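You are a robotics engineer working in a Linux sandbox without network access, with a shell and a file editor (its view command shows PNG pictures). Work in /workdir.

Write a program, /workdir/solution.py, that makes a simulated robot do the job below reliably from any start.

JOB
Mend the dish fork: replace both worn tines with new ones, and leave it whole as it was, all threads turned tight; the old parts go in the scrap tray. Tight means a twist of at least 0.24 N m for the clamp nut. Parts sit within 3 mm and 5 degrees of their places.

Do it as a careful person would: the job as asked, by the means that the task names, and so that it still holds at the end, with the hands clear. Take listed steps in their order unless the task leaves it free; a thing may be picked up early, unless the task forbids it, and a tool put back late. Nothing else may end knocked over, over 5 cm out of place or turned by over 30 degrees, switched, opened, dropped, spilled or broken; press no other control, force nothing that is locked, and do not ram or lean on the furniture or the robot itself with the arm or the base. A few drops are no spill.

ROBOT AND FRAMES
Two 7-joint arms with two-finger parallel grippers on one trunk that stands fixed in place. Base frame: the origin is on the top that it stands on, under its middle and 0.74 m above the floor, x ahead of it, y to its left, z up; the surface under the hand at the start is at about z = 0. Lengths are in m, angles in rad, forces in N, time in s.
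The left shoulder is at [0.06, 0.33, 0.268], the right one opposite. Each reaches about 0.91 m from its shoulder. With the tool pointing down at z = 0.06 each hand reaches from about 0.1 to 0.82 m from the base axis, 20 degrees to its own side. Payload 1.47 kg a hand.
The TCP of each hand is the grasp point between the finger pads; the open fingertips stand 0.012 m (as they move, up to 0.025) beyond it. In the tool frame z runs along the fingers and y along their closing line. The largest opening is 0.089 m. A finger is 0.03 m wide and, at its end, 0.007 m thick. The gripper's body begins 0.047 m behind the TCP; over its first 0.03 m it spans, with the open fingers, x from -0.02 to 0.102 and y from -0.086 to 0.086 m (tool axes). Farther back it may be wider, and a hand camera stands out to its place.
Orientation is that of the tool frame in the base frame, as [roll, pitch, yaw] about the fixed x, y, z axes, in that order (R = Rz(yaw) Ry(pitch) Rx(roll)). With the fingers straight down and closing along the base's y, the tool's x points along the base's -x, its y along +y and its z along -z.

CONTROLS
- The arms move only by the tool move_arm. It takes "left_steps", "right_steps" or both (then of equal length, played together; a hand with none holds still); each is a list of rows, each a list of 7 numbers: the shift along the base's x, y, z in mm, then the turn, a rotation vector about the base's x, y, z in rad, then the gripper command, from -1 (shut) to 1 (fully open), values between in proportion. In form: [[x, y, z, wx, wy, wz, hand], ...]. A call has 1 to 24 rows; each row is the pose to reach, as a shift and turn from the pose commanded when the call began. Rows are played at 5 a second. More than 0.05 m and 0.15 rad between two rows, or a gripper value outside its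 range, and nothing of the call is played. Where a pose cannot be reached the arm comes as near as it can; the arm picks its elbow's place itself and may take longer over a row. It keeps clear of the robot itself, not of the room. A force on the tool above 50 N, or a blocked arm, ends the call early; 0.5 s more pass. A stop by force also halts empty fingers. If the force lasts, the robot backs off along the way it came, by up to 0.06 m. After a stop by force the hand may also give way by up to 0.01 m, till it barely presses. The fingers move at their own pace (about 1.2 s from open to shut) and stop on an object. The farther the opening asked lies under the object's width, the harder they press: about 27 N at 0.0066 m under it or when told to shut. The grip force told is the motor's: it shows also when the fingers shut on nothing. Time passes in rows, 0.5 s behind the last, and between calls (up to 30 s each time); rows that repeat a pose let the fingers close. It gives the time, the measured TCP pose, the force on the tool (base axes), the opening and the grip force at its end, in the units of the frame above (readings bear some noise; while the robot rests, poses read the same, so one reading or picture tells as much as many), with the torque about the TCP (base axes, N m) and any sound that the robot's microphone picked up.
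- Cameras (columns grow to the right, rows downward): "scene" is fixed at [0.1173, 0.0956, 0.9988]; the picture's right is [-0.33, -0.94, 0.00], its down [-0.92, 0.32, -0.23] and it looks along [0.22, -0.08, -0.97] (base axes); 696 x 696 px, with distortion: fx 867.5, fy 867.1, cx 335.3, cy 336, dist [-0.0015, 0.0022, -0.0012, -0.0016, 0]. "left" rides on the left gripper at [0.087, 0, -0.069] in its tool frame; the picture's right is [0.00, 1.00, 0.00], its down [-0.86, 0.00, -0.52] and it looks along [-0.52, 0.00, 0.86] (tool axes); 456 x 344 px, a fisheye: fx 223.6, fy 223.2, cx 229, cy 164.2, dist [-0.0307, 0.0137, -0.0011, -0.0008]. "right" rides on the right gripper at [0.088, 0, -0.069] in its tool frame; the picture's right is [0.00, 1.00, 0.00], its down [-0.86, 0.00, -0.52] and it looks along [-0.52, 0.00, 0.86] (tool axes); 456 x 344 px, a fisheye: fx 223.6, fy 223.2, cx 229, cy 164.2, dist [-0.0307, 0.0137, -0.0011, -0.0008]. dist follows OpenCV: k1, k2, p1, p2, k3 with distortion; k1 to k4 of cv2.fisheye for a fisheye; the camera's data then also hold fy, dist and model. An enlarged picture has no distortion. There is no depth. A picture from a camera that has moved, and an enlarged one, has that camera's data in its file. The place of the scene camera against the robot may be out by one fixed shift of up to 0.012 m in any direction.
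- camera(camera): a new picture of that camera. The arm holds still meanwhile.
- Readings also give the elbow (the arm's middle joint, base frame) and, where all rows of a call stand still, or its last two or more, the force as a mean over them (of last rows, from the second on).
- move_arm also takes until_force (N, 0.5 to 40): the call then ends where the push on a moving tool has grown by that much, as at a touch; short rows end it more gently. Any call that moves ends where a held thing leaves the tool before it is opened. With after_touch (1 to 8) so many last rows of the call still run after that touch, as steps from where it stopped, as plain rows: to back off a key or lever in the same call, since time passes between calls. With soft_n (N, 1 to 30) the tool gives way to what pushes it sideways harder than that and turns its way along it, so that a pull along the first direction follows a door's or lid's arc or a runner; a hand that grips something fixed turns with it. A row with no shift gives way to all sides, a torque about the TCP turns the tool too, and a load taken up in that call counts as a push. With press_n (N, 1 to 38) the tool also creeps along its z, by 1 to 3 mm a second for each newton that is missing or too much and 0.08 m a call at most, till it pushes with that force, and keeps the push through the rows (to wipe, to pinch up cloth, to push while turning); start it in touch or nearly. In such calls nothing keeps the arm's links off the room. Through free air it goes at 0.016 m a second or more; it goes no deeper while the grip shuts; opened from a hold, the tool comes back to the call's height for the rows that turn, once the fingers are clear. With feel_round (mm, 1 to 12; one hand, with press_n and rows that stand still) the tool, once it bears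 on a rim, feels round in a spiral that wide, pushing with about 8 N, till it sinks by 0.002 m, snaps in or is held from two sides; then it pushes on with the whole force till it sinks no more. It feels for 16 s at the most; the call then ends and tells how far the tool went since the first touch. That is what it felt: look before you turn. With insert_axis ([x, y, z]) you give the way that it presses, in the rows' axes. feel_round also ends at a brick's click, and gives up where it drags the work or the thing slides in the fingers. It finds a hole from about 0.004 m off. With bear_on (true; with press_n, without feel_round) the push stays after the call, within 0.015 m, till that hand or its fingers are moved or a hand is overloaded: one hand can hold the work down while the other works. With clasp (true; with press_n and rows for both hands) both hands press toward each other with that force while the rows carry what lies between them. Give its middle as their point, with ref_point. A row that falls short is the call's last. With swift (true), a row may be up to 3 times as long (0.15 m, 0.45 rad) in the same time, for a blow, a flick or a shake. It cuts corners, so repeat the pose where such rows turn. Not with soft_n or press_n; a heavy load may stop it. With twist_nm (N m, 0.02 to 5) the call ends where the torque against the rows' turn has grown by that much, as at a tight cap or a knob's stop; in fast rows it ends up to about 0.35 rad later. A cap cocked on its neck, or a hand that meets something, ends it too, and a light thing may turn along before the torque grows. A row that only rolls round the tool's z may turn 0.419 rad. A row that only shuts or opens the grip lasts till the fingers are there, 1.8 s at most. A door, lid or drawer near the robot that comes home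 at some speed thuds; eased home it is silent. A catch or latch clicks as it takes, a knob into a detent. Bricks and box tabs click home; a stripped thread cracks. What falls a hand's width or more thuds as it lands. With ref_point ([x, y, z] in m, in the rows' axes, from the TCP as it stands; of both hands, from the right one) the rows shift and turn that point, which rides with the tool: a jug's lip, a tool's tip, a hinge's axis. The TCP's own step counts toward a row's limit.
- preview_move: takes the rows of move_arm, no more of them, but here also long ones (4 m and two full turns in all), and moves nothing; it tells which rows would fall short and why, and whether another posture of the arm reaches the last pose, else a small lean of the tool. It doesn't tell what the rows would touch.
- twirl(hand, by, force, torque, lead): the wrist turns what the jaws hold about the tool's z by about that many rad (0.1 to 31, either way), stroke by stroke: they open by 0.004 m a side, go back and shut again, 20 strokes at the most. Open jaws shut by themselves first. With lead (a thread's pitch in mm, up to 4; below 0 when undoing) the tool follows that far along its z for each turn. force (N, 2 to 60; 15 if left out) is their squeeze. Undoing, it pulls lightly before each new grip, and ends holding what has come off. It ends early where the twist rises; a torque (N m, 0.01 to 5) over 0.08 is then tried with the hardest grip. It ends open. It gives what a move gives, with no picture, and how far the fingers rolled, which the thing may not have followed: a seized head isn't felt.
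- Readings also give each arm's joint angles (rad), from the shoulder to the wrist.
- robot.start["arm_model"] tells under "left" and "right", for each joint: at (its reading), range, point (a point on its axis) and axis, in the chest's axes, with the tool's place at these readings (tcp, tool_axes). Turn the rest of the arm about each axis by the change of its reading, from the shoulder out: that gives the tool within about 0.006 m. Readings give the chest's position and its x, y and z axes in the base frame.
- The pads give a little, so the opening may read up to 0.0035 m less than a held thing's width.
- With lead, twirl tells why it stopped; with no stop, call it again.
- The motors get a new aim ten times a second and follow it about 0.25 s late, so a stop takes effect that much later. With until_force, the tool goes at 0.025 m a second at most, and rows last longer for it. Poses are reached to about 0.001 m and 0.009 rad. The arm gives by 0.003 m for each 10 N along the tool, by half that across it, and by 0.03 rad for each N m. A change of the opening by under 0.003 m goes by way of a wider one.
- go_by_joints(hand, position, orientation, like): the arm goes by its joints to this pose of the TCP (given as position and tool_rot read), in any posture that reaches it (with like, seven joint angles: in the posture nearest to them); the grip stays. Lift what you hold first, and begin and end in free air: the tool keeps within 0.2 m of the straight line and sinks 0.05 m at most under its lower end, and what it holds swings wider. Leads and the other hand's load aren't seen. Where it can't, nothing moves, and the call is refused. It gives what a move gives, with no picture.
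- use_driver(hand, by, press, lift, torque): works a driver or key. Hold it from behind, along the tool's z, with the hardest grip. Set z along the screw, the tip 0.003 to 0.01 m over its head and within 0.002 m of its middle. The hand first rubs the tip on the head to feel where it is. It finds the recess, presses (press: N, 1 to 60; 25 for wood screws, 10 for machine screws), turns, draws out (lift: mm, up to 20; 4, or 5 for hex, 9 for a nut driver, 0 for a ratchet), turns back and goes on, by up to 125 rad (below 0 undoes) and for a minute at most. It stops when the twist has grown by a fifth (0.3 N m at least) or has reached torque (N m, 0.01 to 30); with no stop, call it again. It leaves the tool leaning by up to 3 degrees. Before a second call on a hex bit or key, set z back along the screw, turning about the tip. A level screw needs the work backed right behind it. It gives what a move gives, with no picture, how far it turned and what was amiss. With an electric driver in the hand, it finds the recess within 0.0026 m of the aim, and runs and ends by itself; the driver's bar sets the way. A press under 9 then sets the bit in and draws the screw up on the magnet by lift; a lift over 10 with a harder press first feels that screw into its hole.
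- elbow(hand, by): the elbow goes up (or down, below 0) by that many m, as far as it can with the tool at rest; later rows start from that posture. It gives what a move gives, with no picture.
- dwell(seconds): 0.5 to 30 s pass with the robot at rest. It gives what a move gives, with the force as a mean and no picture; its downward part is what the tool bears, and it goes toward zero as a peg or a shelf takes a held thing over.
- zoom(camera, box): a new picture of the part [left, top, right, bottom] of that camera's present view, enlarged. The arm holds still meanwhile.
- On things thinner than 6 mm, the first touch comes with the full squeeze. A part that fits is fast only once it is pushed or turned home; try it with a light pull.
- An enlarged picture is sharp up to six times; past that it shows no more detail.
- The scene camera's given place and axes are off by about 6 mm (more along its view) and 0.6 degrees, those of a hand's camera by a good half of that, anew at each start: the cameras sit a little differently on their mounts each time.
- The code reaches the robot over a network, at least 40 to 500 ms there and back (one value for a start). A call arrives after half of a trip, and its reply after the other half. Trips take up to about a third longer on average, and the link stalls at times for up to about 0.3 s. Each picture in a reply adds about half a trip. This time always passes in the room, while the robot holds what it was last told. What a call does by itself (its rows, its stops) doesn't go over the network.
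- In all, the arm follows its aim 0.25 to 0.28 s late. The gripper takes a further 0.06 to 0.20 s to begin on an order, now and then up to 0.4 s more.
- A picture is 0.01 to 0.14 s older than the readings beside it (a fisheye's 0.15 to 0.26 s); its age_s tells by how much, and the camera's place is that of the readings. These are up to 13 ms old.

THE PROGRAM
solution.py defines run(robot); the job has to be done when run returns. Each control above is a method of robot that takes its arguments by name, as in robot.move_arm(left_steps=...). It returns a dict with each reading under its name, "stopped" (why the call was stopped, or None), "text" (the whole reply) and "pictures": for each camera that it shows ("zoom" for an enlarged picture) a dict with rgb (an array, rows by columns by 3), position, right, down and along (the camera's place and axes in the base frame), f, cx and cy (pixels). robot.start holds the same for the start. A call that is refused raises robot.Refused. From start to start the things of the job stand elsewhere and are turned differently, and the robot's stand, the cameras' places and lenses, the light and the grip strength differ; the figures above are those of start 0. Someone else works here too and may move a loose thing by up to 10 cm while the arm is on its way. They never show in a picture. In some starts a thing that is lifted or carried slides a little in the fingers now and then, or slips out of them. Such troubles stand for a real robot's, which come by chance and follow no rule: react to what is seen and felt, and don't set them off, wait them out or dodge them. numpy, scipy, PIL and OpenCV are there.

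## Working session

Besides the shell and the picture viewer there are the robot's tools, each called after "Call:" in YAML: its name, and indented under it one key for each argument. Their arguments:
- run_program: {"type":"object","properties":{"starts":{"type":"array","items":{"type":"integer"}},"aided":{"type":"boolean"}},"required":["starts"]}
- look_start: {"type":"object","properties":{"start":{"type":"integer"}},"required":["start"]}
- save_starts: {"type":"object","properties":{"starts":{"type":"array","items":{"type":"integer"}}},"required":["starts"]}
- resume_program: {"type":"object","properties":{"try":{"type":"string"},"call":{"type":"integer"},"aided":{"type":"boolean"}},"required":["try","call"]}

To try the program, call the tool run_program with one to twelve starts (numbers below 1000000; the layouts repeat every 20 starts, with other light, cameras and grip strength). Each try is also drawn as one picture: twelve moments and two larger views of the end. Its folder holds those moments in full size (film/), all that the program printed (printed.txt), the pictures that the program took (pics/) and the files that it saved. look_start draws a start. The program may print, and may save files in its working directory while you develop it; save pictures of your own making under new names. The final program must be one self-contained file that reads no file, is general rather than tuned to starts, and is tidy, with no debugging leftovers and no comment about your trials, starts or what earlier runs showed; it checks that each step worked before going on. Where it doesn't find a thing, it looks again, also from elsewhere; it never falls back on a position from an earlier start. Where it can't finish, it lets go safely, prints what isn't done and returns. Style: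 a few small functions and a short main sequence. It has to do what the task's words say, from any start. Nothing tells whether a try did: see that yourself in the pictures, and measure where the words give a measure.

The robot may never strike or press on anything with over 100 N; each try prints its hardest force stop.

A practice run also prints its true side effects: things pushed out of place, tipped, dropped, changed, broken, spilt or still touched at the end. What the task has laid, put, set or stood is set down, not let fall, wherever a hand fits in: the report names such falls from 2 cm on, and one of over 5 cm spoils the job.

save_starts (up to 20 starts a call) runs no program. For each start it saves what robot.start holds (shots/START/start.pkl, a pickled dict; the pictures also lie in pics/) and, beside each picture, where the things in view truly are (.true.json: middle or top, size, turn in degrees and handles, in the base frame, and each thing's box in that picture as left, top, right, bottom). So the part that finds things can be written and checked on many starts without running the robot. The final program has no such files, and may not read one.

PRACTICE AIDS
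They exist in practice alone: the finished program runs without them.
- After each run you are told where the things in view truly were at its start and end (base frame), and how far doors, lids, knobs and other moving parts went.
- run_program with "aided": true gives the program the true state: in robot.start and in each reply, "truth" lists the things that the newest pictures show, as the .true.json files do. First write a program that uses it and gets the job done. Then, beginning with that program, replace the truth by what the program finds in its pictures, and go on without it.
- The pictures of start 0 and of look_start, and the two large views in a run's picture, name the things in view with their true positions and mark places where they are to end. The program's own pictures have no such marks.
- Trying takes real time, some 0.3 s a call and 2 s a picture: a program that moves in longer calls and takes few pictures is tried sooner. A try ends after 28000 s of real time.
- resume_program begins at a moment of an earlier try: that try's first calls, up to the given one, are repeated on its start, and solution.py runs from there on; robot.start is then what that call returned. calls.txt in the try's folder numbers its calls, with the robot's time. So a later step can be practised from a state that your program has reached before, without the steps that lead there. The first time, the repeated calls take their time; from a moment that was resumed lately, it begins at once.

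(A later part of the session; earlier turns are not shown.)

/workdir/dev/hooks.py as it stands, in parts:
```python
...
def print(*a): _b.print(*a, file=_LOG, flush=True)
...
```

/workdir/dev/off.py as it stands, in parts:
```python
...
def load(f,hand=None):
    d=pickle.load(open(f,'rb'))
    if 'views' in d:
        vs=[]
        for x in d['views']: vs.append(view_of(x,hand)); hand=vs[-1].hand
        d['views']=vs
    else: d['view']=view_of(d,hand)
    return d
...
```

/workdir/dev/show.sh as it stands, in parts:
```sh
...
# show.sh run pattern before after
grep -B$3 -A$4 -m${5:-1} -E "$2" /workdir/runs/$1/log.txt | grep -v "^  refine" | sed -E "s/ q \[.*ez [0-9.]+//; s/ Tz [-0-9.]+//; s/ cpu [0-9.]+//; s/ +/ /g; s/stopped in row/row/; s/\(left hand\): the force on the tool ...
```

View /workdir/tmp/a.jpg

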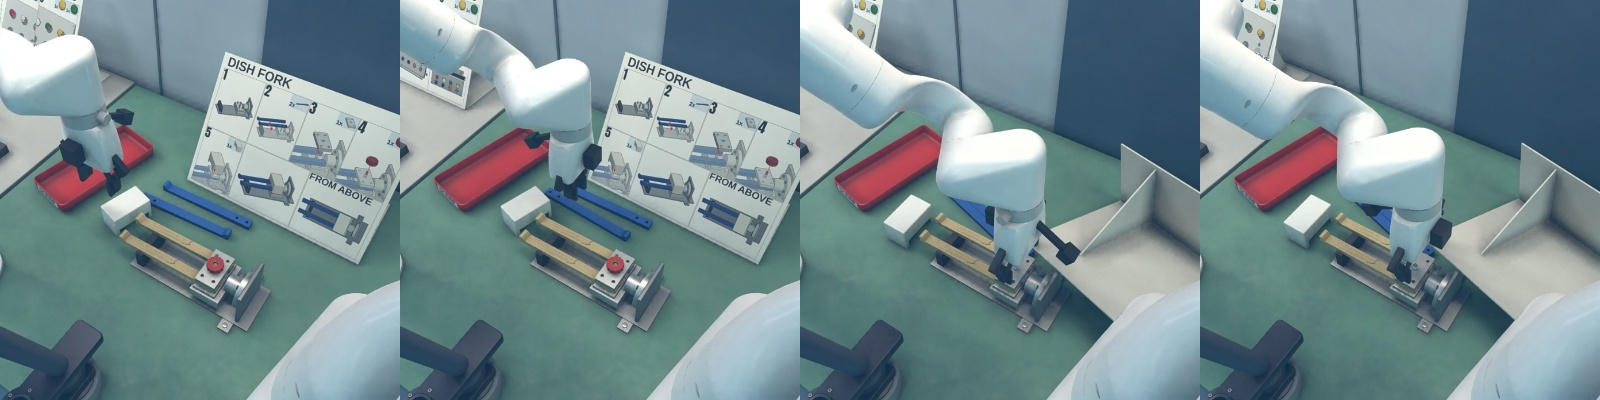

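```bash
cd /workdir; awk '/^unscrew/{f=1} f' runs/029_start435/log.txt | awk '/TROUBLE 48/{exit} 1' | tail -22 | grep -v "refine" | sed -E "s/ q \[.*ez [0-9.]+//; s/ Tz [-0-9.]+//; s/ cpu [0-9.]+//; s/ +/ /g; s/stopped in row/row/; s/\(left hand\): the force on the tool changed/touch/; s/move l //; s/-0\.000/0/g; s/0\.000/0/g; s/ d \[.*//" | grep -v "elbo" | cut -c1-130; cat dev/hb.py; grep -h -A6 '"leaflet"' shots/15/pics/*scene.true.json 2>/dev/null | head -0; python - <<'E'
import json,glob
for f in sorted(glob.glob('/workdir/shots/*/pics/*scene*true.json'))[:4]:
    d=json.load(open(f)); d=d if isinstance(d,list) else d.get('things',d)
    print([t for t in d if t['name']=='leaflet'][:1])
E
```

```text
 #232 689s [595.3 200.7 56.7] rot 0 0.002 0 o 30.7 g 25 F [-0.1, 0.5, 0.3] 
 fit 44 NUT (595.2,200.7,26.6 yaw 179.5 up [ 0. -0. 1.]) share 0.92
 fit 45 NUT (595.2,200.7,26.7 yaw 179.4 up [ 0. -0. 1.]) share 0.92
 #234 692s [595.4 199.3 38.5] rot -0.001 0.004 0.009 o 30.7 g 25 F [-0.4, 0.6, -0.5] {'until_force': 12} 
 #235 693s [595.5 200.6 38.6] rot -0.001 0.004 0.009 o 30.7 g 25 F [-0.7, -0.4, -0.3] {'until_force': 12} 
 #236 694s [595.9 200.7 40.2] rot 0.003 -0.005 0.009 o 30.7 g 25 F [0.2, 0.7, 0.2] {'until_force': 12} 
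 #237 695s [595.8 200.6 39.9] rot 0.005 -0.003 0.009 o 30.7 g 25 F [-0.4, 0.4, -0.1] {'until_force': 12} 
 #238 696s [595.8 200.5 38.5] rot 0.001 0.004 0.009 o 30.7 g 25 F [-0.7, -0.6, 0.0] {'until_force': 12} 
 #239 698s [596.3 200.1 29.4] rot 0.001 0.002 0.009 o 30.7 g 25 F [-1.4, 0.5, 3.6] {'until_force': 4.0} 
 down nut short -0.7
 #240 700s [596.6 200.1 27.3] rot 0.001 0.002 0.009 o 48.5 g 0 F [0.9, 0.7, -0.4] 
 #241 702s [594.9 198.5 86.7] rot -0.002 0 0.010 o 48.1 g 0 F [1.0, 0.3, -0.3] 
 fit 46 NUT (597.5,200.0,0.0 yaw 179.8 up [0. 0. 1.]) share 1.00
set_aside clamp plate [sim 702 real 1164]
 #243 704s [597.8 200.2 138.1] rot -0.002 0 0.010 o 48.1 g 0 F [0.2, -0.5, -0.7] 
 #244 707s [297.2 -99.3 138.1] rot -0.002 -0.002 -1.571 o 88.7 g 0 F [-0.2, 0.9, 0.3] 
 #245 708s [296.8 -99.6 135. ] rot -0.002 -0.001 -1.567 o 88.7 g 0 F [0.2, 0.0, 0.1] 
 fit 47 PLATE (296.0,-99.3,57.0 yaw 90.1 up [0. 0. 1.]) share 1.00
close_on clamp plate [sim 708 real 1177]
 #247 712s [ 298.2 -101.1 100.9] rot 0.013 -0.011 -1.562 o 90.0 g 2 F [2.0, 2.2, 7.1] {'until_force': 12} 
 #248 713s [ 299.9 -103.1 104.5] rot 0.023 -0.016 -1.562 o 90.0 g 2 F [0.9, 0.1, 5.1] {'until_force': 15} 
from off import *
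import json,functools
class R: pass
@functools.cache
def bench_of(run):
    s=int(run.split('start')[1]); r=R(); r.start=pickle.load(open(f'/workdir/shots/{s%20}/start.pkl','rb')); b=Bench(r); b.fork=true_fork(run)
    d=pickle.load(open(sorted(glob.glob(run+'/fit_*.pkl'))[12],'rb')); b.hand.mount=d['mount']; b.hand.table=d['table']
    vs=[]
    for f in sorted(glob.glob(run+'/pics/*_left.json'))[1:9]:
        p=json.load(open(f))
        if abs(p['position'][2]-0.359)>0.01 or p.get('model')!='fisheye' or len(vs)>=3: continue
        p['rgb']=cv2.imread(f[:-4]+'png')[:,:,::-1]; v=View(p,b.hand); v.tool=given(p)@inv(given(r.start['pictures']['left']))@b.hand.first_view.tool; vs.append(v)
    c=apply(b.fork,(90,0,0)); b.tines=spot(vs,NEW_TINE,c,390,0)[:2]; b.tray=spot(vs,TRAY,c,600,0)[0]
    b.map_table(vs,[(b.tray,[TRAY_BOX])]+[(p,[TINE_BOX]) for p in b.tines]); return b
[{'name': 'leaflet', 'centre': [0.625, -0.03, 0.133], 'size': [0.42, 0.193, 0.265], 'yaw': -90.0, 'tilt': 0, 'foot_top_z': [0.0, 0.265], 'box': [41, -27, 462, 235]}]
[{'name': 'leaflet', 'centre': [0.619, 0.011, 0.133], 'size': [0.42, 0.193, 0.265], 'yaw': -90.0, 'tilt': 0, 'foot_top_z': [0.0, 0.265], 'box': [376, 71, 697, 593]}]
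[{'name': 'leaflet', 'centre': [0.603, -0.048, 0.133], 'size': [0.42, 0.193, 0.265], 'yaw': -89.0, 'tilt': 0, 'foot_top_z': [0.0, 0.265], 'box': [357, 68, 697, 585]}]
[{'name': 'leaflet', 'centre': [0.605, -0.1, 0.133], 'size': [0.42, 0.193, 0.265], 'yaw': -90.0, 'tilt': 0, 'foot_top_z': [0.0, 0.265], 'box': [444, 146, 697, 623]}]
```

```bash
cd /workdir; wc dev/main.py dev/hooks.py; ls runs | tail -5; sed -n 1,330p dev/main.py
```

```text
 1343  8447 68463 dev/main.py
   97   773  6863 dev/hooks.py
 1440  9220 75326 total
029_start431
029_start434
029_start435
029_start438
029_start439
"""Mend the dish fork: hood, nut and clamp plate off, worn tines to the scrap tray,
new tines onto the pins, then plate, nut and hood back on.

Lengths are in mm and angles in rad; poses are 4x4 matrices in the base frame.
The fork's frame has its origin on the table under the stud and x along the tines.
A part's frame has its origin on its underside; a tine's lies between its two holes.
"""
import contextlib
import functools
import itertools
import re
from collections import namedtuple

import cv2
import numpy as np
from scipy.ndimage import distance_transform_edt, gaussian_filter, map_coordinates
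from scipy.optimize import least_squares
from scipy.spatial.transform import Rotation

PITCH = 1.25            # of the stud's thread
THREAD = 8.3            # the nut meets the thread this far above its seat
TWIST = 0.36            # N m on the clamp nut
SEAT_Z, PLATE_Z, NUT_Z, HOOD_Z = 45.0, 57.0, 67.0, 37.0
PIN_TOP, STUD_TOP, FORK_TOP = 63.5, 80.0, 94.0
TINE_Y = 26.0
WIDE_OPEN = 89.0
PINCH = 12.0            # the fingers are told to close this far under a part's width
HOVER = 60.0            # the hand camera looks at a part from this far over its grasp
TRIES = 10
PROBES = [(0.0, 0.0)] + [(0.8 * np.cos(a), 0.8 * np.sin(a)) for a in np.radians([0, 120, 240, 60, 180, 300])]
SURVEY_Z = 290.0
WRIST_REACH = (142.0, 620.0)  # from the shoulder
DOWN = np.diag([-1.0, 1.0, -1.0, 1.0])
FACES = np.vstack([np.eye(3), -np.eye(3)])
RANDOM = np.random.default_rng()
inv = np.linalg.inv


class Trouble(Exception):
    """A step did not come out as it should."""


class Lost(Trouble):
    """A part is nowhere to be seen, so that trying again is of no use."""


# ---------------------------------------------------------------- geometry

def pose(x=0.0, y=0.0, z=0.0, yaw=0.0):
    return offset([x, y, z, 0.0, 0.0, yaw])


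def offset(steps):
    """Poses from shifts and rotation vectors (six numbers each)."""
    steps = np.asarray(steps, float)
    frames = np.zeros(steps.shape[:-1] + (4, 4))
    frames[..., :3, :3] = Rotation.from_rotvec(steps[..., 3:]).as_matrix()
    frames[..., :3, 3] = steps[..., :3]
    frames[..., 3, 3] = 1.0
    return frames


def apply(frame, points):
    return np.asarray(points, float) @ frame[:3, :3].T + frame[:3, 3]


def apply_all(frames, points):
    return points @ frames[:, :3, :3].transpose(0, 2, 1) + frames[:, None, :3, 3]


def unit(vectors):
    return vectors / (np.linalg.norm(vectors, axis=-1, keepdims=True) + 1e-9)


def difference(goal, frame):
    """Shift and rotation vector, in base axes, that take frame to goal."""
    turn = Rotation.from_matrix(goal[:3, :3] @ frame[:3, :3].T).as_rotvec()
    return np.r_[goal[:3, 3] - frame[:3, 3], turn]


def stepped(frame, step):
    moved = offset([0, 0, 0, *step[3:]]) @ frame
    moved[:3, 3] = frame[:3, 3] + step[:3]
    return moved


def at_height(frame, z):
    return pose(z=z - frame[2, 3]) @ frame


def heading(frame):
    return np.arctan2(frame[1, 0], frame[0, 0])


def face_up(frame):
    """The axis of a frame that points most nearly up."""
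    return FACES[np.argmax(FACES @ frame[2, :3])]


def wrap(angle):
    return (angle + np.pi) % (2 * np.pi) - np.pi


def apart(a, b):
    return float(np.hypot(*(a[:2, 3] - b[:2, 3])))


def grid(*axes):
    return np.stack(np.meshgrid(*axes, indexing="ij"), -1).reshape(-1, len(axes))


def box_points(box, spacing):
    return grid(*[np.linspace(lo, hi, 2 + int((hi - lo) / spacing)) for lo, hi in zip(*box)])


def clearance(points, solids):
    """Distance of each point from the nearest of the (frame, boxes) solids."""
    least = np.full(len(points), np.inf)
    for frame, boxes in solids:
        local = apply(inv(frame), points)
        for lo, hi in boxes:
            outside = np.maximum(np.maximum(lo - local, local - hi), 0)
            least = np.minimum(least, np.linalg.norm(outside, axis=1))
    return least


def hidden(points, eye, boxes):
    """Which points lie behind one of the boxes as seen from eye."""
    rays = eye - points + 1e-9
    blocked = np.zeros(len(points), bool)
    for lo, hi in boxes:
        a, b = (lo + 0.2 - points) / rays, (hi - 0.2 - points) / rays
        enter, leave = np.minimum(a, b).max(1), np.maximum(a, b).min(1)
        blocked |= (leave > enter) & (leave > 0) & (enter < 1)
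    return blocked


# ---------------------------------------------------------------- shapes

def box(x0, x1, y0, y1, z0, z1):
    return np.array([[x0, y0, z0], [x1, y1, z1]], float)


def box_edges(corners, spacing=4.0, lowest=-1.0, rounding=0.0):
    """Samples of a box's edges: point, tangent, the normals of the two faces, and rounding."""
    axes, rows = np.eye(3), []
    for a, side_b, side_c in itertools.product(range(3), (0, 1), (0, 1)):
        b, c = (a + 1) % 3, (a + 2) % 3
        rest = corners[side_b, b] * axes[b] + corners[side_c, c] * axes[c]
        for along in np.arange(corners[0, a] + 3, corners[1, a] - 2.9, spacing):
            rows.append(np.r_[rest + along * axes[a], axes[a],
                              (2 * side_b - 1) * axes[b], (2 * side_c - 1) * axes[c], rounding])
    rows = np.array(rows)
    return rows[rows[:, 2] > lowest]


def ring(x, y, z, radius, face=1, count=16, lobes=0.0, rounding=None):
    """Samples of a circle on the upper or lower face; with rounding, of that face's lobed rim."""
    angle = np.arange(count) * 2 * np.pi / count
    out = np.stack([np.cos(angle), np.sin(angle), 0 * angle], 1)
    normal = np.tile([0.0, 0.0, face], (count, 1))
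    r = (radius - lobes * np.cos(12 * angle))[:, None]
    tangent = unit(np.cross([0, 0, 1], out) + out * 12 * lobes * np.sin(12 * angle)[:, None] / r)
    other = normal if rounding is None else np.cross(tangent, [0, 0, 1])
    return np.hstack([[x, y, z] + r * out, tangent, normal, other, np.full((count, 1), rounding or 0.0)])


def tine_edges():
    """A bar with two holes at one end, which tapers toward a raised lip at the other."""
    profile = np.array([[x, 0, z] for x, z in ((-21.85, 0.15), (199.9, 0.15), (199.9, 16.9), (193.3, 16.9),
                                               (186.4, 9.15), (22, 11.85), (-21.85, 11.85))])
    sides, across, rows = np.roll(profile, -1, 0) - profile, FACES[1], []
    normals = np.cross(across, unit(sides))
    for corner, side, normal, before in zip(profile, sides, normals, np.roll(normals, 1, 0)):
        for share in np.linspace(0, 1, 5 + int(np.linalg.norm(side) / 7))[1:-1]:
            rows += [[*corner + share * side + 9.85 * out, *unit(side), *normal, *out, 0] for out in (across, -across)]
        if normal @ before < 0.9:
            rows += [[*corner + y * across, *across, *normal, *before, 0] for y in range(-8, 9, 2)]
    return [rows] + [ring(x, 0, 6 + 6 * face, 3.3, face, 24) for x in (-12, 12) for face in (1, -1)]


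def hood_edges():
    """A rounded shell, open below, with a notch in each long side."""
    shell, notch = box_edges(HOOD_BOX, rounding=2.0), box_edges(NOTCH, lowest=1)
    shell = shell[(shell[:, 2] > 1) | (abs(shell[:, 1]) > NOTCH[1, 1])]
    notch = notch[notch[:, 3] == 0]
    notch[:, 6:12] = np.tile(np.sign(notch[:, :3]) * [1, 0, 0], 2)
    return [shell, notch]


class Shape:
    """The edges that show in a picture, the boxes that hide some, and the outer box.

    The fingers can close on the box body. The shape is the same in each of its twins' poses.
    The edges in the boxes telltale are those that tell which way up it is.
    """

    def __init__(self, edges, boxes, outer, colour, turns=1, flips=1, body=None, telltale=()):
        self.edges, self.boxes, self.outer, self.colour = np.vstack(edges), boxes, outer, colour
        self.telltale = [(np.eye(4), telltale)]
        self.middle, self.body = outer.mean(0), boxes[0] if body is None else body
        self.twins = [pose(*self.middle, 2 * np.pi * turn / turns) @ offset([0, 0, 0, np.pi * flip, 0, 0])
                      @ pose(*-self.middle) for flip in range(flips) for turn in range(turns)]

    def lying(self, up):
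        """Its pose with its own direction up on top, on the level 0 and centred on the origin."""
        frame = np.eye(4)
        frame[:3, :3] = Rotation.align_vectors([[0, 0, 1]], [up])[0].as_matrix()
        corners = apply(frame, box_points(self.outer, np.inf))
        return pose(*-corners.mean(0)[:2], -corners[:, 2].min()) @ frame


HOOD_BOX = box(-27.5, 27.5, -45.5, 45.5, 0, 56)
NOTCH = box(-27.5, 27.5, -38, 38, 0, 22)
PLATE_BOX = box(-21, 21, -38, 38, 0, 10)
NUT_BOX = box(-15.5, 15.5, -15.5, 15.5, 0, 18)
TINE_BOX = box(-22, 200, -10, 10, 0, 17)
TINE_BAR = box(-22, 200, -10, 10, 0, 12)
TINE_LIP = box(186, 201, -11, 11, 12, 18)
TINE_BOXES = [box(-22, 22, -10, 10, 0, 12), box(22, 200, -10, 10, 0, 9), box(193.5, 200, -10, 10, 0, 17)]
TRAY_BOX = box(-135, 135, -60, 60, 0, 30)
TRAY_WALLS = [box(-135, 135, y, y + 4, 0, 30) for y in (-60, 56)] + \
             [box(x, x + 4, -60, 60, 0, 30) for x in (-135, 131)]
BASE_PLATE = box(-99.6, 170, -49.5, 49.5, 0, 5)
TABS = box(-71.6, -48.3, -71.5, 71.5, 0, 5)
BLOCK = box(-33.6, 27.9, -45.5, 45.5, 5, HOOD_Z)
REST = box(142.5, 157.8, -41.8, 41.8, 5, SEAT_Z)
STAND = [BASE_PLATE, TABS, BLOCK, REST, box(-24, 24, -43, 43, 5, SEAT_Z),
         box(-77, -69, -46, 46, 5, FORK_TOP), box(-69, -54, -36, 36, 8, 82),
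         box(-54, -27.6, -18, 18, 28, 65), box(-4, 4, -4, 4, 5, STUD_TOP)]

HOLES = [(0, 0, 4.7)] + [(x, y, 3.35) for x in (-12, 12) for y in (-TINE_Y, TINE_Y)]
HOOD = Shape(hood_edges(), [box(-26.5, 26.5, -44.5, 44.5, 22, 55)], HOOD_BOX, "grey", 2,
             body=box(-27.5, 27.5, -45.5, 45.5, 22, 56))
PLATE = Shape([box_edges(PLATE_BOX)] + [ring(x, y, 5 + 5 * face, radius, face)
                                        for x, y, radius in HOLES for face in (1, -1)],
              [PLATE_BOX], PLATE_BOX, "grey", 2, 2)
NUT = Shape([ring(0, 0, 17.9, 15.6, 1, 72, 0.48, 1.6), ring(0, 0, 4.2, 15.6, -1, 72, 0.48, 1.6),
             ring(0, 0, 17.1, 4.55, 1, 24), ring(0, 0, 17.1, 6.25, 1, 24),
             ring(0, 0, 0, 7, -1, 24, rounding=0.0), ring(0, 0, 0, 4.55, -1, 24)],
            [box(-10, 10, -10, 10, 5, 16)], NUT_BOX, "red", 12, body=box(-15.5, 15.5, -15.5, 15.5, 4, 18))
NEW_TINE, WORN_TINE = (Shape(tine_edges(), TINE_BOXES, TINE_BOX, colour, body=TINE_BAR, telltale=[TINE_LIP])
                       for colour in ("blue", "tan"))
TRAY = Shape([box_edges(TRAY_BOX, 8.0, lowest=29)], TRAY_WALLS, TRAY_BOX, "red", 2)


def whole_fork():
    """The fork as it stands at first, with its hood and tines on."""
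    tines = [TINE_BAR + [0, y, SEAT_Z] for y in (-TINE_Y, TINE_Y)]
    edges = [box_edges(b, 5.0, lowest=b[1, 2] - 1) for b in (BASE_PLATE, TABS, BLOCK, REST)]
    hood = box_edges(HOOD_BOX + [0, 0, HOOD_Z], 3.0, HOOD_Z + 1, rounding=2.0)
    return Shape(edges + [hood], STAND + tines + [HOOD.boxes[0] + [0, 0, HOOD_Z]],
                 box(-100, 170, -72, 72, 0, FORK_TOP), "tan")


WRIST = pose(z=-247)   # in the tool's frame


def fingertip(opening):
    """How far the fingertips stand beyond the TCP; they swing on 55 mm links."""
    return float(np.sqrt(55.0 ** 2 - (opening / 2 - 9) ** 2) - 30)


def finger_boxes(opening):
    tip, boxes = fingertip(opening), []
    for thick, near, far in ((7.5, 0, 13), (14, 13, 38), (21, 38, 50), (33, 50, 62), (46, 62, 95)):
        y0, y1 = opening / 2, opening / 2 + thick
        boxes += [box(-15, 15, y0, y1, tip - far, tip - near),
                  box(-15, 15, -y1, -y0, tip - far, tip - near)]
    return boxes + [box(-33, 33, -53, 53, -150, -47)]


@functools.cache
def gripper_points(opening):
    """Points all over the fingers, the gripper's body and its camera, and more thinly over the wrist."""
    boxes = finger_boxes(opening) + [box(70, 114, -17, 17, -100, -60)]
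    return np.vstack([box_points(b, 7.0) for b in boxes] + [box_points(box(-52, 52, -55, 55, -290, -80), 16.0)])


# ---------------------------------------------------------------- seeing

def log_colour(rgb):
    """Red and blue against green, and brightness, on a log scale."""
    light = np.log(rgb.astype(np.float32) + 4)
    return np.dstack([light[..., 0] - light[..., 1], light[..., 2] - light[..., 1], light[..., 1]])


def table_colour(rgb):
    """The colour of the green table top in this camera."""
    colour = log_colour(rgb).reshape(-1, 3)
    colour = colour[colour[:, 2] > 4]
    greenest = np.median(colour[np.argsort(colour[:, 0] + 2 * colour[:, 1])[:len(colour) // 10]], 0)
    return np.median(colour[(abs(colour - greenest)[:, :2] < 0.1).all(1)], 0)


def colour_masks(colour):
    """Sorts colours, given against the table's, into those of the things."""
    red, blue, light = np.moveaxis(colour, -1, 0)
    masks = {"table": (abs(red) < 0.12) & (abs(blue) < 0.09) & (light > -0.6) & (light < 0.3),
             "blue": (blue > 0.28) & (blue + 0.35 * light > 0.22) & (red < 0.3),
             "tan": (red > 0.27) & (red < 0.65) & (blue < -0.07),
             "red": red > 0.7,
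             "white": (red > 0.16) & (red < 0.5) & (abs(blue) < 0.09) & (light > 0.2)}
    masks["grey"] = ((red > 0.05) & (red < 0.6) & (blue > -0.12) & (light > -0.55)
                     & ~masks["table"] & ~masks["blue"])
    return masks


def sample(image, pixels):
    pixels = pixels.astype(np.float32)
    return cv2.remap(image, pixels[..., 0], pixels[..., 1], cv2.INTER_LINEAR,
                     borderMode=cv2.BORDER_CONSTANT, borderValue=(np.nan,) * 3)


def level_grid(centre, radius, z, cell):
    """Points on a level plane in square cells, rows along x."""
    steps = np.arange(-radius, radius + 1, cell)
    return grid(centre[0] + steps, centre[1] + steps, [z]).reshape(len(steps), -1, 3)


class View:
    """A picture of a hand's camera, with where the hand and its fingers were."""

    def __init__(self, picture, hand):
        self.picture, self.hand, self.tool = picture, hand, hand.tool
        self.gripper = (hand.tool, finger_boxes(hand.opening))
        self.tone = cv2.GaussianBlur(np.sqrt(picture["rgb"].astype(np.float32) / 255), (0, 0), 0.8)

    @property
    def camera(self):
```

```bash
cd /workdir; sed -n 330,720p dev/main.py
```

```text
    def camera(self):
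        return self.tool @ self.hand.mount

    def pixels(self, points):
        """Where points, given in the camera's frame, lie in the picture."""
        p, (x, y, z) = self.picture, np.moveaxis(points, -1, 0)
        if p.get("model") == "fisheye":
            r = np.hypot(x, y) + 1e-9
            angle = np.minimum(np.arctan2(r, z), 1.6)
            scale = angle * np.polyval([*p["dist"][::-1], 1.0], angle ** 2) / r
        else:
            scale = 1 / np.maximum(z, 1.0)
        return np.stack([p["cx"] + p["f"] * x * scale, p["cy"] + p.get("fy", p["f"]) * y * scale], -1)

    def project(self, edges, frames):
        """For each pose: the edge samples' pixels, their normals there, and which face the camera."""
        relative = inv(self.camera) @ frames
        pixels = self.pixels(apply_all(relative, edges[:, :3]))
        tangent = self.pixels(apply_all(relative, edges[:, :3] + 0.1 * edges[:, 3:6])) - pixels
        rays = inv(relative)[:, None, :3, 3] - edges[:, :3]
        facing = np.maximum((rays * edges[:, 6:9]).sum(2), (rays * edges[:, 9:12]).sum(2)) > 0
        return pixels, unit(tangent[..., ::-1] * [-1, 1]), facing

    def colours(self, points):
        """The colour masks at rows of points."""
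        pixels = self.pixels(apply(inv(self.camera), points))
        return colour_masks(sample(log_colour(self.picture["rgb"]), pixels) - self.hand.table)

    def evidence(self, shape, points):
        """1 where a point shows in the shape's colour, -1 where bare table shows."""
        masks = self.colours(points)
        return masks[shape.colour].astype(np.float32) - masks["table"]

    def visible(self, shape, placed, solids):
        """The shape's edge samples that this view should show, rounded edges where they are seen."""
        eye, edges = apply(inv(placed), self.camera[:3, 3]), shape.edges.copy()
        points, tangent, first, second, rounding = np.split(edges, [3, 6, 9, 12], axis=1)
        outline = unit(np.cross(tangent, eye - points))
        outline *= np.sign((outline * (first + second)).sum(1, keepdims=True))
        crease = np.minimum(((eye - points) * first).sum(1), ((eye - points) * second).sum(1)) > 0
        points += rounding * (np.where(crease[:, None], unit(first + second), outline) - first - second)
        (pixels,), _, (facing,) = self.project(edges, placed[None])
        inside = ((pixels > 3) & (pixels < np.array(self.tone.shape[1::-1]) - 4)).all(1)
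        edges = edges[facing & inside]
        for frame, boxes in [(placed, shape.boxes), self.gripper, *solids]:
            local = inv(frame) @ placed
            edges = edges[~hidden(apply(local, edges[:, :3]), apply(local, eye), boxes)]
        return edges

    def per_mm(self, edges, placed):
        """Pixels to the mm at the edges' middling distance."""
        return self.picture["f"] / max(np.median(apply(inv(self.camera) @ placed, edges[:, :3])[:, 2]), 60.0)

    def edge_scores(self, edges, frames, blur):
        """For each of many poses, how much edge the picture has where the shape would."""
        blur = max(blur * self.per_mm(edges, frames[0]), 1.0)
        tone = cv2.GaussianBlur(self.tone, (0, 0), blur)
        gx, gy = (cv2.Sobel(tone, -1, i, 1 - i, scale=blur / 8) for i in (1, 0))
        tensor = np.dstack([(gx * gx).sum(2), (gx * gy).sum(2), (gy * gy).sum(2)])
        scores = []
        for batch in np.array_split(frames, 1 + len(frames) // 500):
            pixels, normals, facing = self.project(edges, batch)
            xx, xy, yy = np.moveaxis(np.nan_to_num(sample(tensor, pixels)), -1, 0)
            nx, ny = np.moveaxis(normals, -1, 0)
            across = xx * nx * nx + 2 * xy * nx * ny + yy * ny * ny
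            strength = np.sqrt(abs(across)) - np.sqrt(abs(xx + yy - across))
            scores.append((np.sqrt(np.clip(strength / 0.03, 0, 1)) * facing).sum(1) / (facing.sum(1) + 1))
        return np.concatenate(scores)

    def edges_near(self, edges, placed, reach):
        """The picture's edge across each sample, up to about reach mm off: place, normal, weight."""
        (pixels,), (normals,), _ = self.project(edges, placed[None])
        reach = max(reach * self.per_mm(edges, placed), 1.5)
        steps = np.arange(-2 * reach, 2 * reach + 0.1, 0.25)
        profile = sample(self.tone, pixels[:, None] + steps[:, None] * normals[:, None])
        slope = np.nan_to_num(np.linalg.norm(profile[:, 6:] - profile[:, :-6], axis=2))
        peak = (slope[:, 1:-1] >= slope[:, 2:]) & (slope[:, 1:-1] > slope[:, :-2])
        slope, steps = slope[:, 1:-1] * peak, steps[4:-4]
        best = (slope * np.exp(-(steps / reach) ** 2)).argmax(1)
        strength = slope[np.arange(len(best)), best]
        return pixels + steps[best, None] * normals, normals, np.clip(strength / 0.04 - 0.2, 0, 1)


def spot(views, shape, centre, radius, z):
    """Rough poses of upright things with the shape's colour and outline on the level z, best first."""
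    cell, size = 3.0, shape.outer[1] - shape.outer[0]
    points = level_grid(centre, radius, z + 0.7 * size[2], cell)
    evidence = np.clip(sum(view.evidence(shape, points) for view in views), -1, 1)
    around_origin = level_grid((0, 0), cell * int(size.max() / 4), 0, cell)
    best, turn = np.full(evidence.shape, -9.0), np.zeros(evidence.shape)
    for yaw in np.arange(0, np.pi, 8 / size.max()):
        beyond = (abs(apply(pose(yaw=-yaw), around_origin)) - size / 2)[..., :2].max(-1)
        inner, around = beyond < 0, (beyond > 1.5) & (beyond < 12)
        kernel = (inner / inner.sum() - around / around.sum()).astype(np.float32)
        score = cv2.filter2D(evidence, -1, kernel, borderType=cv2.BORDER_CONSTANT)
        turn[score > best] = yaw
        best = np.maximum(best, score)
    best[cv2.blur((evidence > 0).astype(np.float32), (5, 5)) < 0.05] -= 0.3
    found = []
    while best.max() > 0.75 and len(found) < 4:
        index = np.unravel_index(best.argmax(), best.shape)
        middle = pose(*points[index][:2], z, turn[index])
        found.append(middle @ pose(-shape.middle[0]))
        best[(abs(apply(inv(middle), points)[..., :2]) < 0.75 * size[:2]).all(-1)] = -9
    return found


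def align(views, shape, placed, reaches, pivot, spread, solids=(), mount=False):
    """Draws the shape's edges onto those in the views; gives its pose and the share that agree.

    The pose may change about the frame pivot, on the axes where spread is not zero.
    With mount, the camera's place on the hand is found along with it.
    """
    hand, free = views[0].hand, np.flatnonzero(spread)
    scale = np.r_[np.asarray(spread)[free], [4.0] * 3 * mount, [0.008] * 3 * mount]
    start, start_mount, x = placed, hand.mount, np.zeros(len(scale))

    def unpack(x):
        step = np.zeros(6)
        step[free] = (x * scale)[:len(free)]
        camera = start_mount @ offset((x * scale)[len(free):]) if mount else start_mount
        return pivot @ offset(step) @ inv(pivot) @ start, camera

    def misses(x):
        frame, camera = unpack(x)
        return np.concatenate([
            ((view.pixels(apply(inv(view.tool @ camera) @ frame, edges[:, :3])) - found) * normals).sum(1)
            / per_mm for view, per_mm, edges, found, normals, _ in pairs])

    for reach in reaches:
        seen = [(view, view.visible(shape, placed, solids)) for view in views]
        pairs = [(view, view.per_mm(edges, placed), edges, *view.edges_near(edges, placed, reach))
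                 for view, edges in seen if len(edges) > 20]
        if not pairs:
            return start, 0.0
        weight = np.concatenate([pair[-1] for pair in pairs])
        x = least_squares(lambda x: np.r_[misses(x) * weight, 0.3 * x], x,
                          loss="cauchy", f_scale=reach / 3, max_nfev=8).x
        placed, hand.mount = unpack(x)
    met = (abs(misses(x)) < 0.45) & (weight > 0.1)
    telling = met[clearance(np.vstack([pair[2][:, :3] for pair in pairs]), shape.telltale) == 0]
    return placed, min(met.mean(), telling.mean() + 0.15 if len(telling) > 60 else 1.0)


def locate(view, shape, guess, pivot, spread, solids=()):
    """Searches the poses within spread of guess; gives the best and the share of edges met."""
    edges = view.visible(shape, guess, solids)
    if len(edges) <= 20:
        return guess, 0.0
    lever = np.percentile(np.linalg.norm(apply(inv(pivot) @ guess, edges[:, :3]), axis=1), 80)
    levers, cell = np.array([1, 1, 1, lever, lever, lever]), 1.2
    while np.prod(2 * (levers * spread // cell) + 1) > 8000:
        cell *= 1.1
    cells = grid(*[np.arange(-n, n + 1) for n in levers * spread // cell])
    frames = pivot @ offset(cells * cell / levers) @ inv(pivot) @ guess
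    scores, fits = view.edge_scores(edges, frames, cell / 2), []
    while len(fits) < 3 and scores.max() > 0:
        best = scores.argmax()
        fits.append(align([view], shape, frames[best], (cell, 0.8, 0.5), pivot, spread, solids))
        scores[abs(cells - cells[best]).max(1) <= 1] = 0
    return max(fits, key=lambda fit: fit[1], default=(guess, 0.0))


def colour_field(views, shape, centre, radius, barred):
    """Gives a measure of how a point stands out in the shape's colour in all views, and likely points."""
    cell = 4.0
    voxels = np.stack([level_grid(centre, radius, z, cell) for z in np.arange(0, 150, cell)], 2)
    points = voxels.reshape(-1, 3)
    field = np.mean([view.evidence(shape, points.reshape(len(voxels), -1, 3)) for view in views], 0)
    field = field.reshape(voxels.shape[:3])
    field = 0.7 * (field - 0.7 * gaussian_filter(field, 3.0))
    field = gaussian_filter(np.where(barred(points).reshape(field.shape), -0.5, field), 0.7)
    odds = np.clip(field, 1e-3, 1).ravel() ** 4
    return (lambda places: map_coordinates(field, np.moveaxis(places - points[0], -1, 0) / cell, order=1),
            points[RANDOM.choice(len(points), 14000, p=odds / odds.sum())])


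def grounded(shape, frames):
    """The poses, lifted where they would reach under the table."""
    lowest = apply_all(frames, box_points(shape.outer, np.inf))[..., 2].min(1)
    return offset(np.outer(np.maximum(-lowest, 0), np.eye(6)[2])) @ frames


def distinct(shape, frames, count, spacing):
    """The first so many poses that differ from each other."""
    corners = apply_all(frames, shape.outer * 0.5 + shape.middle * 0.5).reshape(len(frames), -1)
    left, kept = np.ones(len(frames), bool), []
    while left.any() and len(kept) < count:
        kept.append(left.argmax())
        left &= abs(corners - corners[kept[-1]]).max(1) > spacing
    return frames[kept]


def hunt(views, shape, last, radius, barred):
    """Rough poses, best first, of a thing that lies any way up within radius of its last pose.

    Random poses are bred by how well colour and edges agree with them in all the views.
    """
    middle, edges = pose(*shape.middle), shape.edges[::1 + len(shape.edges) // 130]
    colour, likely = colour_field(views, shape, apply(last, shape.middle), radius, barred)
    inner = edges[::2, :3] - 2 * (edges[::2, 6:9] + edges[::2, 9:12])
    quarters = offset(np.c_[np.zeros((24, 3)), Rotation.create_group("O").as_rotvec()])
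    lever = np.r_[1, 1, 1, np.linalg.norm(np.cross(np.eye(3), shape.outer[1] - shape.middle), axis=1)]
    anywhere = offset(np.c_[likely, RANDOM.uniform(-np.pi, np.pi, (len(likely), 1)) * [0, 0, 1]])
    nearby = last @ middle @ offset(RANDOM.normal(size=(6000, 6)) * 12 / lever)
    frames = np.vstack([anywhere @ RANDOM.choice(quarters, len(likely)), nearby]) @ inv(middle)
    frames[::2, 2, 3] -= RANDOM.uniform(0, 200, len(frames) // 2)
    for step in (12, 9, 7, 5, 4, 3, 2.5, 2, 1.5):
        frames = grounded(shape, frames)
        scores = colour(apply_all(frames, inner)).mean(1)
        fair = np.argsort(-scores)[:3000]
        scores = scores[fair] + 2 * np.mean([view.edge_scores(edges, frames[fair], step / 3) for view in views], 0)
        best = distinct(shape, frames[fair[np.argsort(-scores)]], 150, 5.0)
        parents = best[(len(best) * RANDOM.random(4500) ** 2).astype(int)]
        steps = RANDOM.normal(size=(4500, 6)) * RANDOM.uniform(0, step, (4500, 1)) / lever
        turns = np.where(RANDOM.random((4500, 1, 1)) < 0.2, RANDOM.choice(quarters, 4500), np.eye(4))
        frames = np.vstack([best, parents @ middle @ offset(steps) @ turns @ inv(middle)])
    return best


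def refine(views, shape, rough, solids):
    """The exact pose from a rough one, flat on the table if that fits as well, and the share of edges met."""
    reaches, pivot = (2.5, 1.5, 1.0, 0.7), pose(*apply(rough, shape.middle))
    free, share = align(views, shape, rough, reaches, pivot, (6, 6, 6, 0.2, 0.2, 0.2), solids)
    lying = shape.lying(face_up(free))
    place = free @ inv(lying)
    if abs(place[2, 3]) < 5:
        flat = pose(*place[:2, 3], 0, heading(place)) @ lying
        flat, flat_share = align(views, shape, flat, reaches, pivot, (6, 6, 0, 0, 0, 0.2), solids)
        if flat_share > share - 0.06:
            return flat, max(share, flat_share)
    return free, share * (apply(free, shape.edges[:, :3])[:, 2].min() > -3.5)


def best_fit(views, shape, roughs, solids):
    """Refines rough poses, and the best one turned over too; gives that which explains the most edges."""
    def merit(fit):
        return (fit[1] - 0.3) * sum(len(view.visible(shape, fit[0], solids)) for view in views) ** 0.7

    best = max((refine(views, shape, rough, solids) for rough in roughs), key=merit)
    over = pose(*shape.body.mean(0)) @ offset([0, 0, 0, np.pi, 0, 0]) @ pose(*-shape.body.mean(0))
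    return max(best, refine(views, shape, best[0] @ over, solids), key=merit)


def solve_mount(views, guesses, shape):
    """The fork's pose and the camera's place on the hand that fit all views at once."""
    hand = views[0].hand
    rows = np.vstack([np.hstack([view.camera[:3, :3], -np.eye(3)[:, :2]]) for view in views])
    fit = np.linalg.lstsq(rows, -np.concatenate([guess[:3, 3] for guess in guesses]), rcond=None)[0]
    hand.mount = hand.mount @ pose(*fit[:3])
    fork = pose(*fit[3:], 0, np.angle(sum(np.exp(1j * heading(guess)) for guess in guesses)))
    return align(views, shape, fork, (1.5, 1.0, 0.7, 0.5), fork, (5, 5, 0, 0, 0, 0.03), mount=True)


# ---------------------------------------------------------------- moving

class Hand:
    """One arm: its readings, the pose it was last told, its camera and what it holds."""

    def __init__(self, robot, side):
        self.robot, self.side, self.held, self.skyline = robot, side, None, FORK_TOP
        self.snapped, self.cramped = True, False
        self.read(robot.start)
        self.aim, self.asked = self.tool, self.opening
        self.shoulder = 1000 * np.array(robot.start["arm_model"][side]["point"][0][:2])
        picture = robot.start["pictures"][side]
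        camera = pose(*1000 * np.asarray(picture["position"]))
        camera[:3, :3] = np.column_stack([picture["right"], picture["down"], picture["along"]])
        self.mount, self.table = inv(self.tool) @ camera, table_colour(picture["rgb"])
        self.first_view = View(picture, self)

    def read(self, reply):
        reading = {key[len(self.side) + 1:]: value for key, value in reply.items()
                   if key.startswith(self.side + "_")}
        self.tool = pose(*1000 * np.array(reading["position"]))
        self.tool[:3, :3] = Rotation.from_euler("xyz", reading["tool_rot"]).as_matrix()
        self.opening, self.squeeze = 1000 * reading["opening"], reading["grasp_force"]
        self.joints, self.force = reading["joint angles"], reading["contact_force"]
        for sound in re.findall(r"\b(snap|pop)\b", reply["text"].partition("heard:")[2]):
            self.snapped = sound == "snap"
        return reply["stopped"]

    def bearing(self, frame):
        x, y = frame[:2, 3] - self.shoulder
        return np.arctan2(y, x)

    def radius(self, frame):
        return np.hypot(*(frame[:2, 3] - self.shoulder))

    def wrist_turn(self, tool):
        """How far the camera points away from the line out of the shoulder."""
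        return abs(wrap(heading(tool) - self.bearing(tool)))

    def reaches(self, tool):
        """Whether the arm can hold the tool there, clear of the trunk and the other arm."""
        wrist = tool @ WRIST
        outline = apply(tool, [[0, 0, 0], [0, 60, -40], [0, -60, -40], [95, 0, -80], WRIST[:3, 3]])[:, :2]
        span, lean = np.hypot(self.radius(wrist) - 76, wrist[2, 3] - 268), np.hypot(*tool[:2, 2])
        return (WRIST_REACH[0] < span < WRIST_REACH[1] and self.wrist_turn(tool) < np.pi - 0.2 - 0.3 * lean
                and (np.hypot(*outline.T) > [75, 58, 58, 35, 75]).all()
                and (np.hypot(*(outline - self.shoulder * [1, -1]).T) > [125, 102, 102, 85, 142 + 90 * lean]).all())

    def path(self, goal, stride):
        """Poses from the aim to goal, swung round the shoulder, within the wrist's range."""
        swing = wrap(self.bearing(goal) - self.bearing(self.aim))
        turn = wrap(heading(goal) - heading(self.aim))
        wrist = self.joints[6] + turn - swing
        if abs(wrist) > 3.25 and abs(turn - swing) > 0.3:
            turn -= 2 * np.pi * np.sign(wrist)
        tilt = Rotation.from_matrix((inv(pose(yaw=turn) @ self.aim) @ goal)[:3, :3]).as_rotvec()
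        radii, rise = [self.radius(self.aim), self.radius(goal)], goal[2, 3] - self.aim[2, 3]
        length = np.linalg.norm([swing * max(radii), radii[1] - radii[0], rise])
        count = int(max(length / stride, (abs(turn) + np.linalg.norm(tilt)) / 0.13)) + 1
        frames = []
        for share in np.arange(1, count + 1) / count:
            frames.append(pose(yaw=share * turn) @ self.aim @ offset([0, 0, 0, *(share * tilt)]))
            angle, radius = self.bearing(self.aim) + share * swing, np.interp(share, (0, 1), radii)
            frames[-1][:2, 3] = self.shoulder + radius * np.array([np.cos(angle), np.sin(angle)])
            frames[-1][2, 3] = self.aim[2, 3] + share * rise
        return frames

    def rows(self, frames):
        grip = float(np.clip(2 * self.asked / WIDE_OPEN - 1, -1, 1))
        return {self.side + "_steps": [[*difference(frame, self.aim).tolist(), grip] for frame in frames]}

    def can_lean(self, tool):
        """Whether the arm's joints can follow all the way to a pose with the tool leaning."""
        hover = tool @ pose(z=-HOVER)
        frames = [at_height(frame, max(frame[2, 3], 150)) for frame in self.path(hover, 35.0)]
        frames = frames[::-1 - len(frames) // 22][::-1] + [hover, tool]
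        return "fall short" not in self.robot.preview_move(**self.rows(frames))["text"]

    def play(self, frames, **options):
        """Runs through the poses; gives the reason if it was stopped on the way."""
        for first in range(0, len(frames), 24):
            batch = frames[first:first + 24]
            reply = self.robot.move_arm(**self.rows(batch), **options)
            stopped = self.read(reply)
            if "out of reach" in reply["text"]:
                stopped, self.cramped = "out of reach", True
            self.aim = self.tool if stopped else batch[-1]
            self.check_load()
            if stopped:
                return stopped
        return None

    def move(self, goal, opening=None, stride=None, **options):
        """Goes through free air, gently when loaded, and checks that it has arrived."""
        self.asked = self.asked if opening is None else opening
        stopped = self.play(self.path(goal, stride or (22.0 if self.held else 35.0)) + [goal], **options)
        miss = difference(self.tool, self.aim)
        if stopped or np.linalg.norm(miss[:3]) > 6 or np.linalg.norm(miss[3:]) > 0.06:
            self.play(self.path(self.tool, 5.0), until_force=15)
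            self.aim = self.tool
            raise Trouble(f"the {self.side} hand did not arrive ({stopped})")
        self.aim = stepped(self.aim, 0.35 * miss)

    def settle(self, goal, point=(0, 0, 0), within=0.5):
        """Moves warily to goal until a point that rides with the tool is truly over its place."""
        for _ in range(5):
            self.move(goal, stride=5.0, until_force=12)
            miss = apply(goal, point) - apply(self.tool, point)
            if np.hypot(*miss[:2]) < within and np.linalg.norm(difference(goal, self.tool)[3:]) < 0.009:
                return

    def lower(self, z, force=4.0):
        """Goes straight down to z, or until it touches."""
        self.play(self.path(at_height(self.aim, z), 2.0), until_force=force)

    def press_home(self, force):
        """Feels for the way in and pushes; then takes off most of what is left of the push."""
        self.play([self.aim] * 8, press_n=force, feel_round=3)
        if self.force[2] > 10:
            self.play([pose(z=0.3 * (self.force[2] - 4)) @ self.aim] * 2)
        self.aim = self.tool

    def rise(self, z, stride=None):
        if self.aim[2, 3] < z - 1:
            self.move(at_height(self.aim, z), stride=stride)

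    def travel(self, goal, opening=None):
        """Up over everything on the table, across, and down to goal."""
        step = difference(goal, self.aim)
        if np.hypot(*step[:2]) > 10 or np.linalg.norm(step[3:]) > 0.15:
            points = gripper_points(0)
            if self.held:
                points = np.vstack([points, self.held.corners(0, self.held.in_hand)])
            height = self.skyline + 20 - min((points @ tool[2, :3]).min() for tool in (self.aim, goal))
            self.rise(height)
            self.unwind()
            self.move(at_height(goal, max(height, goal[2, 3])), opening)
```

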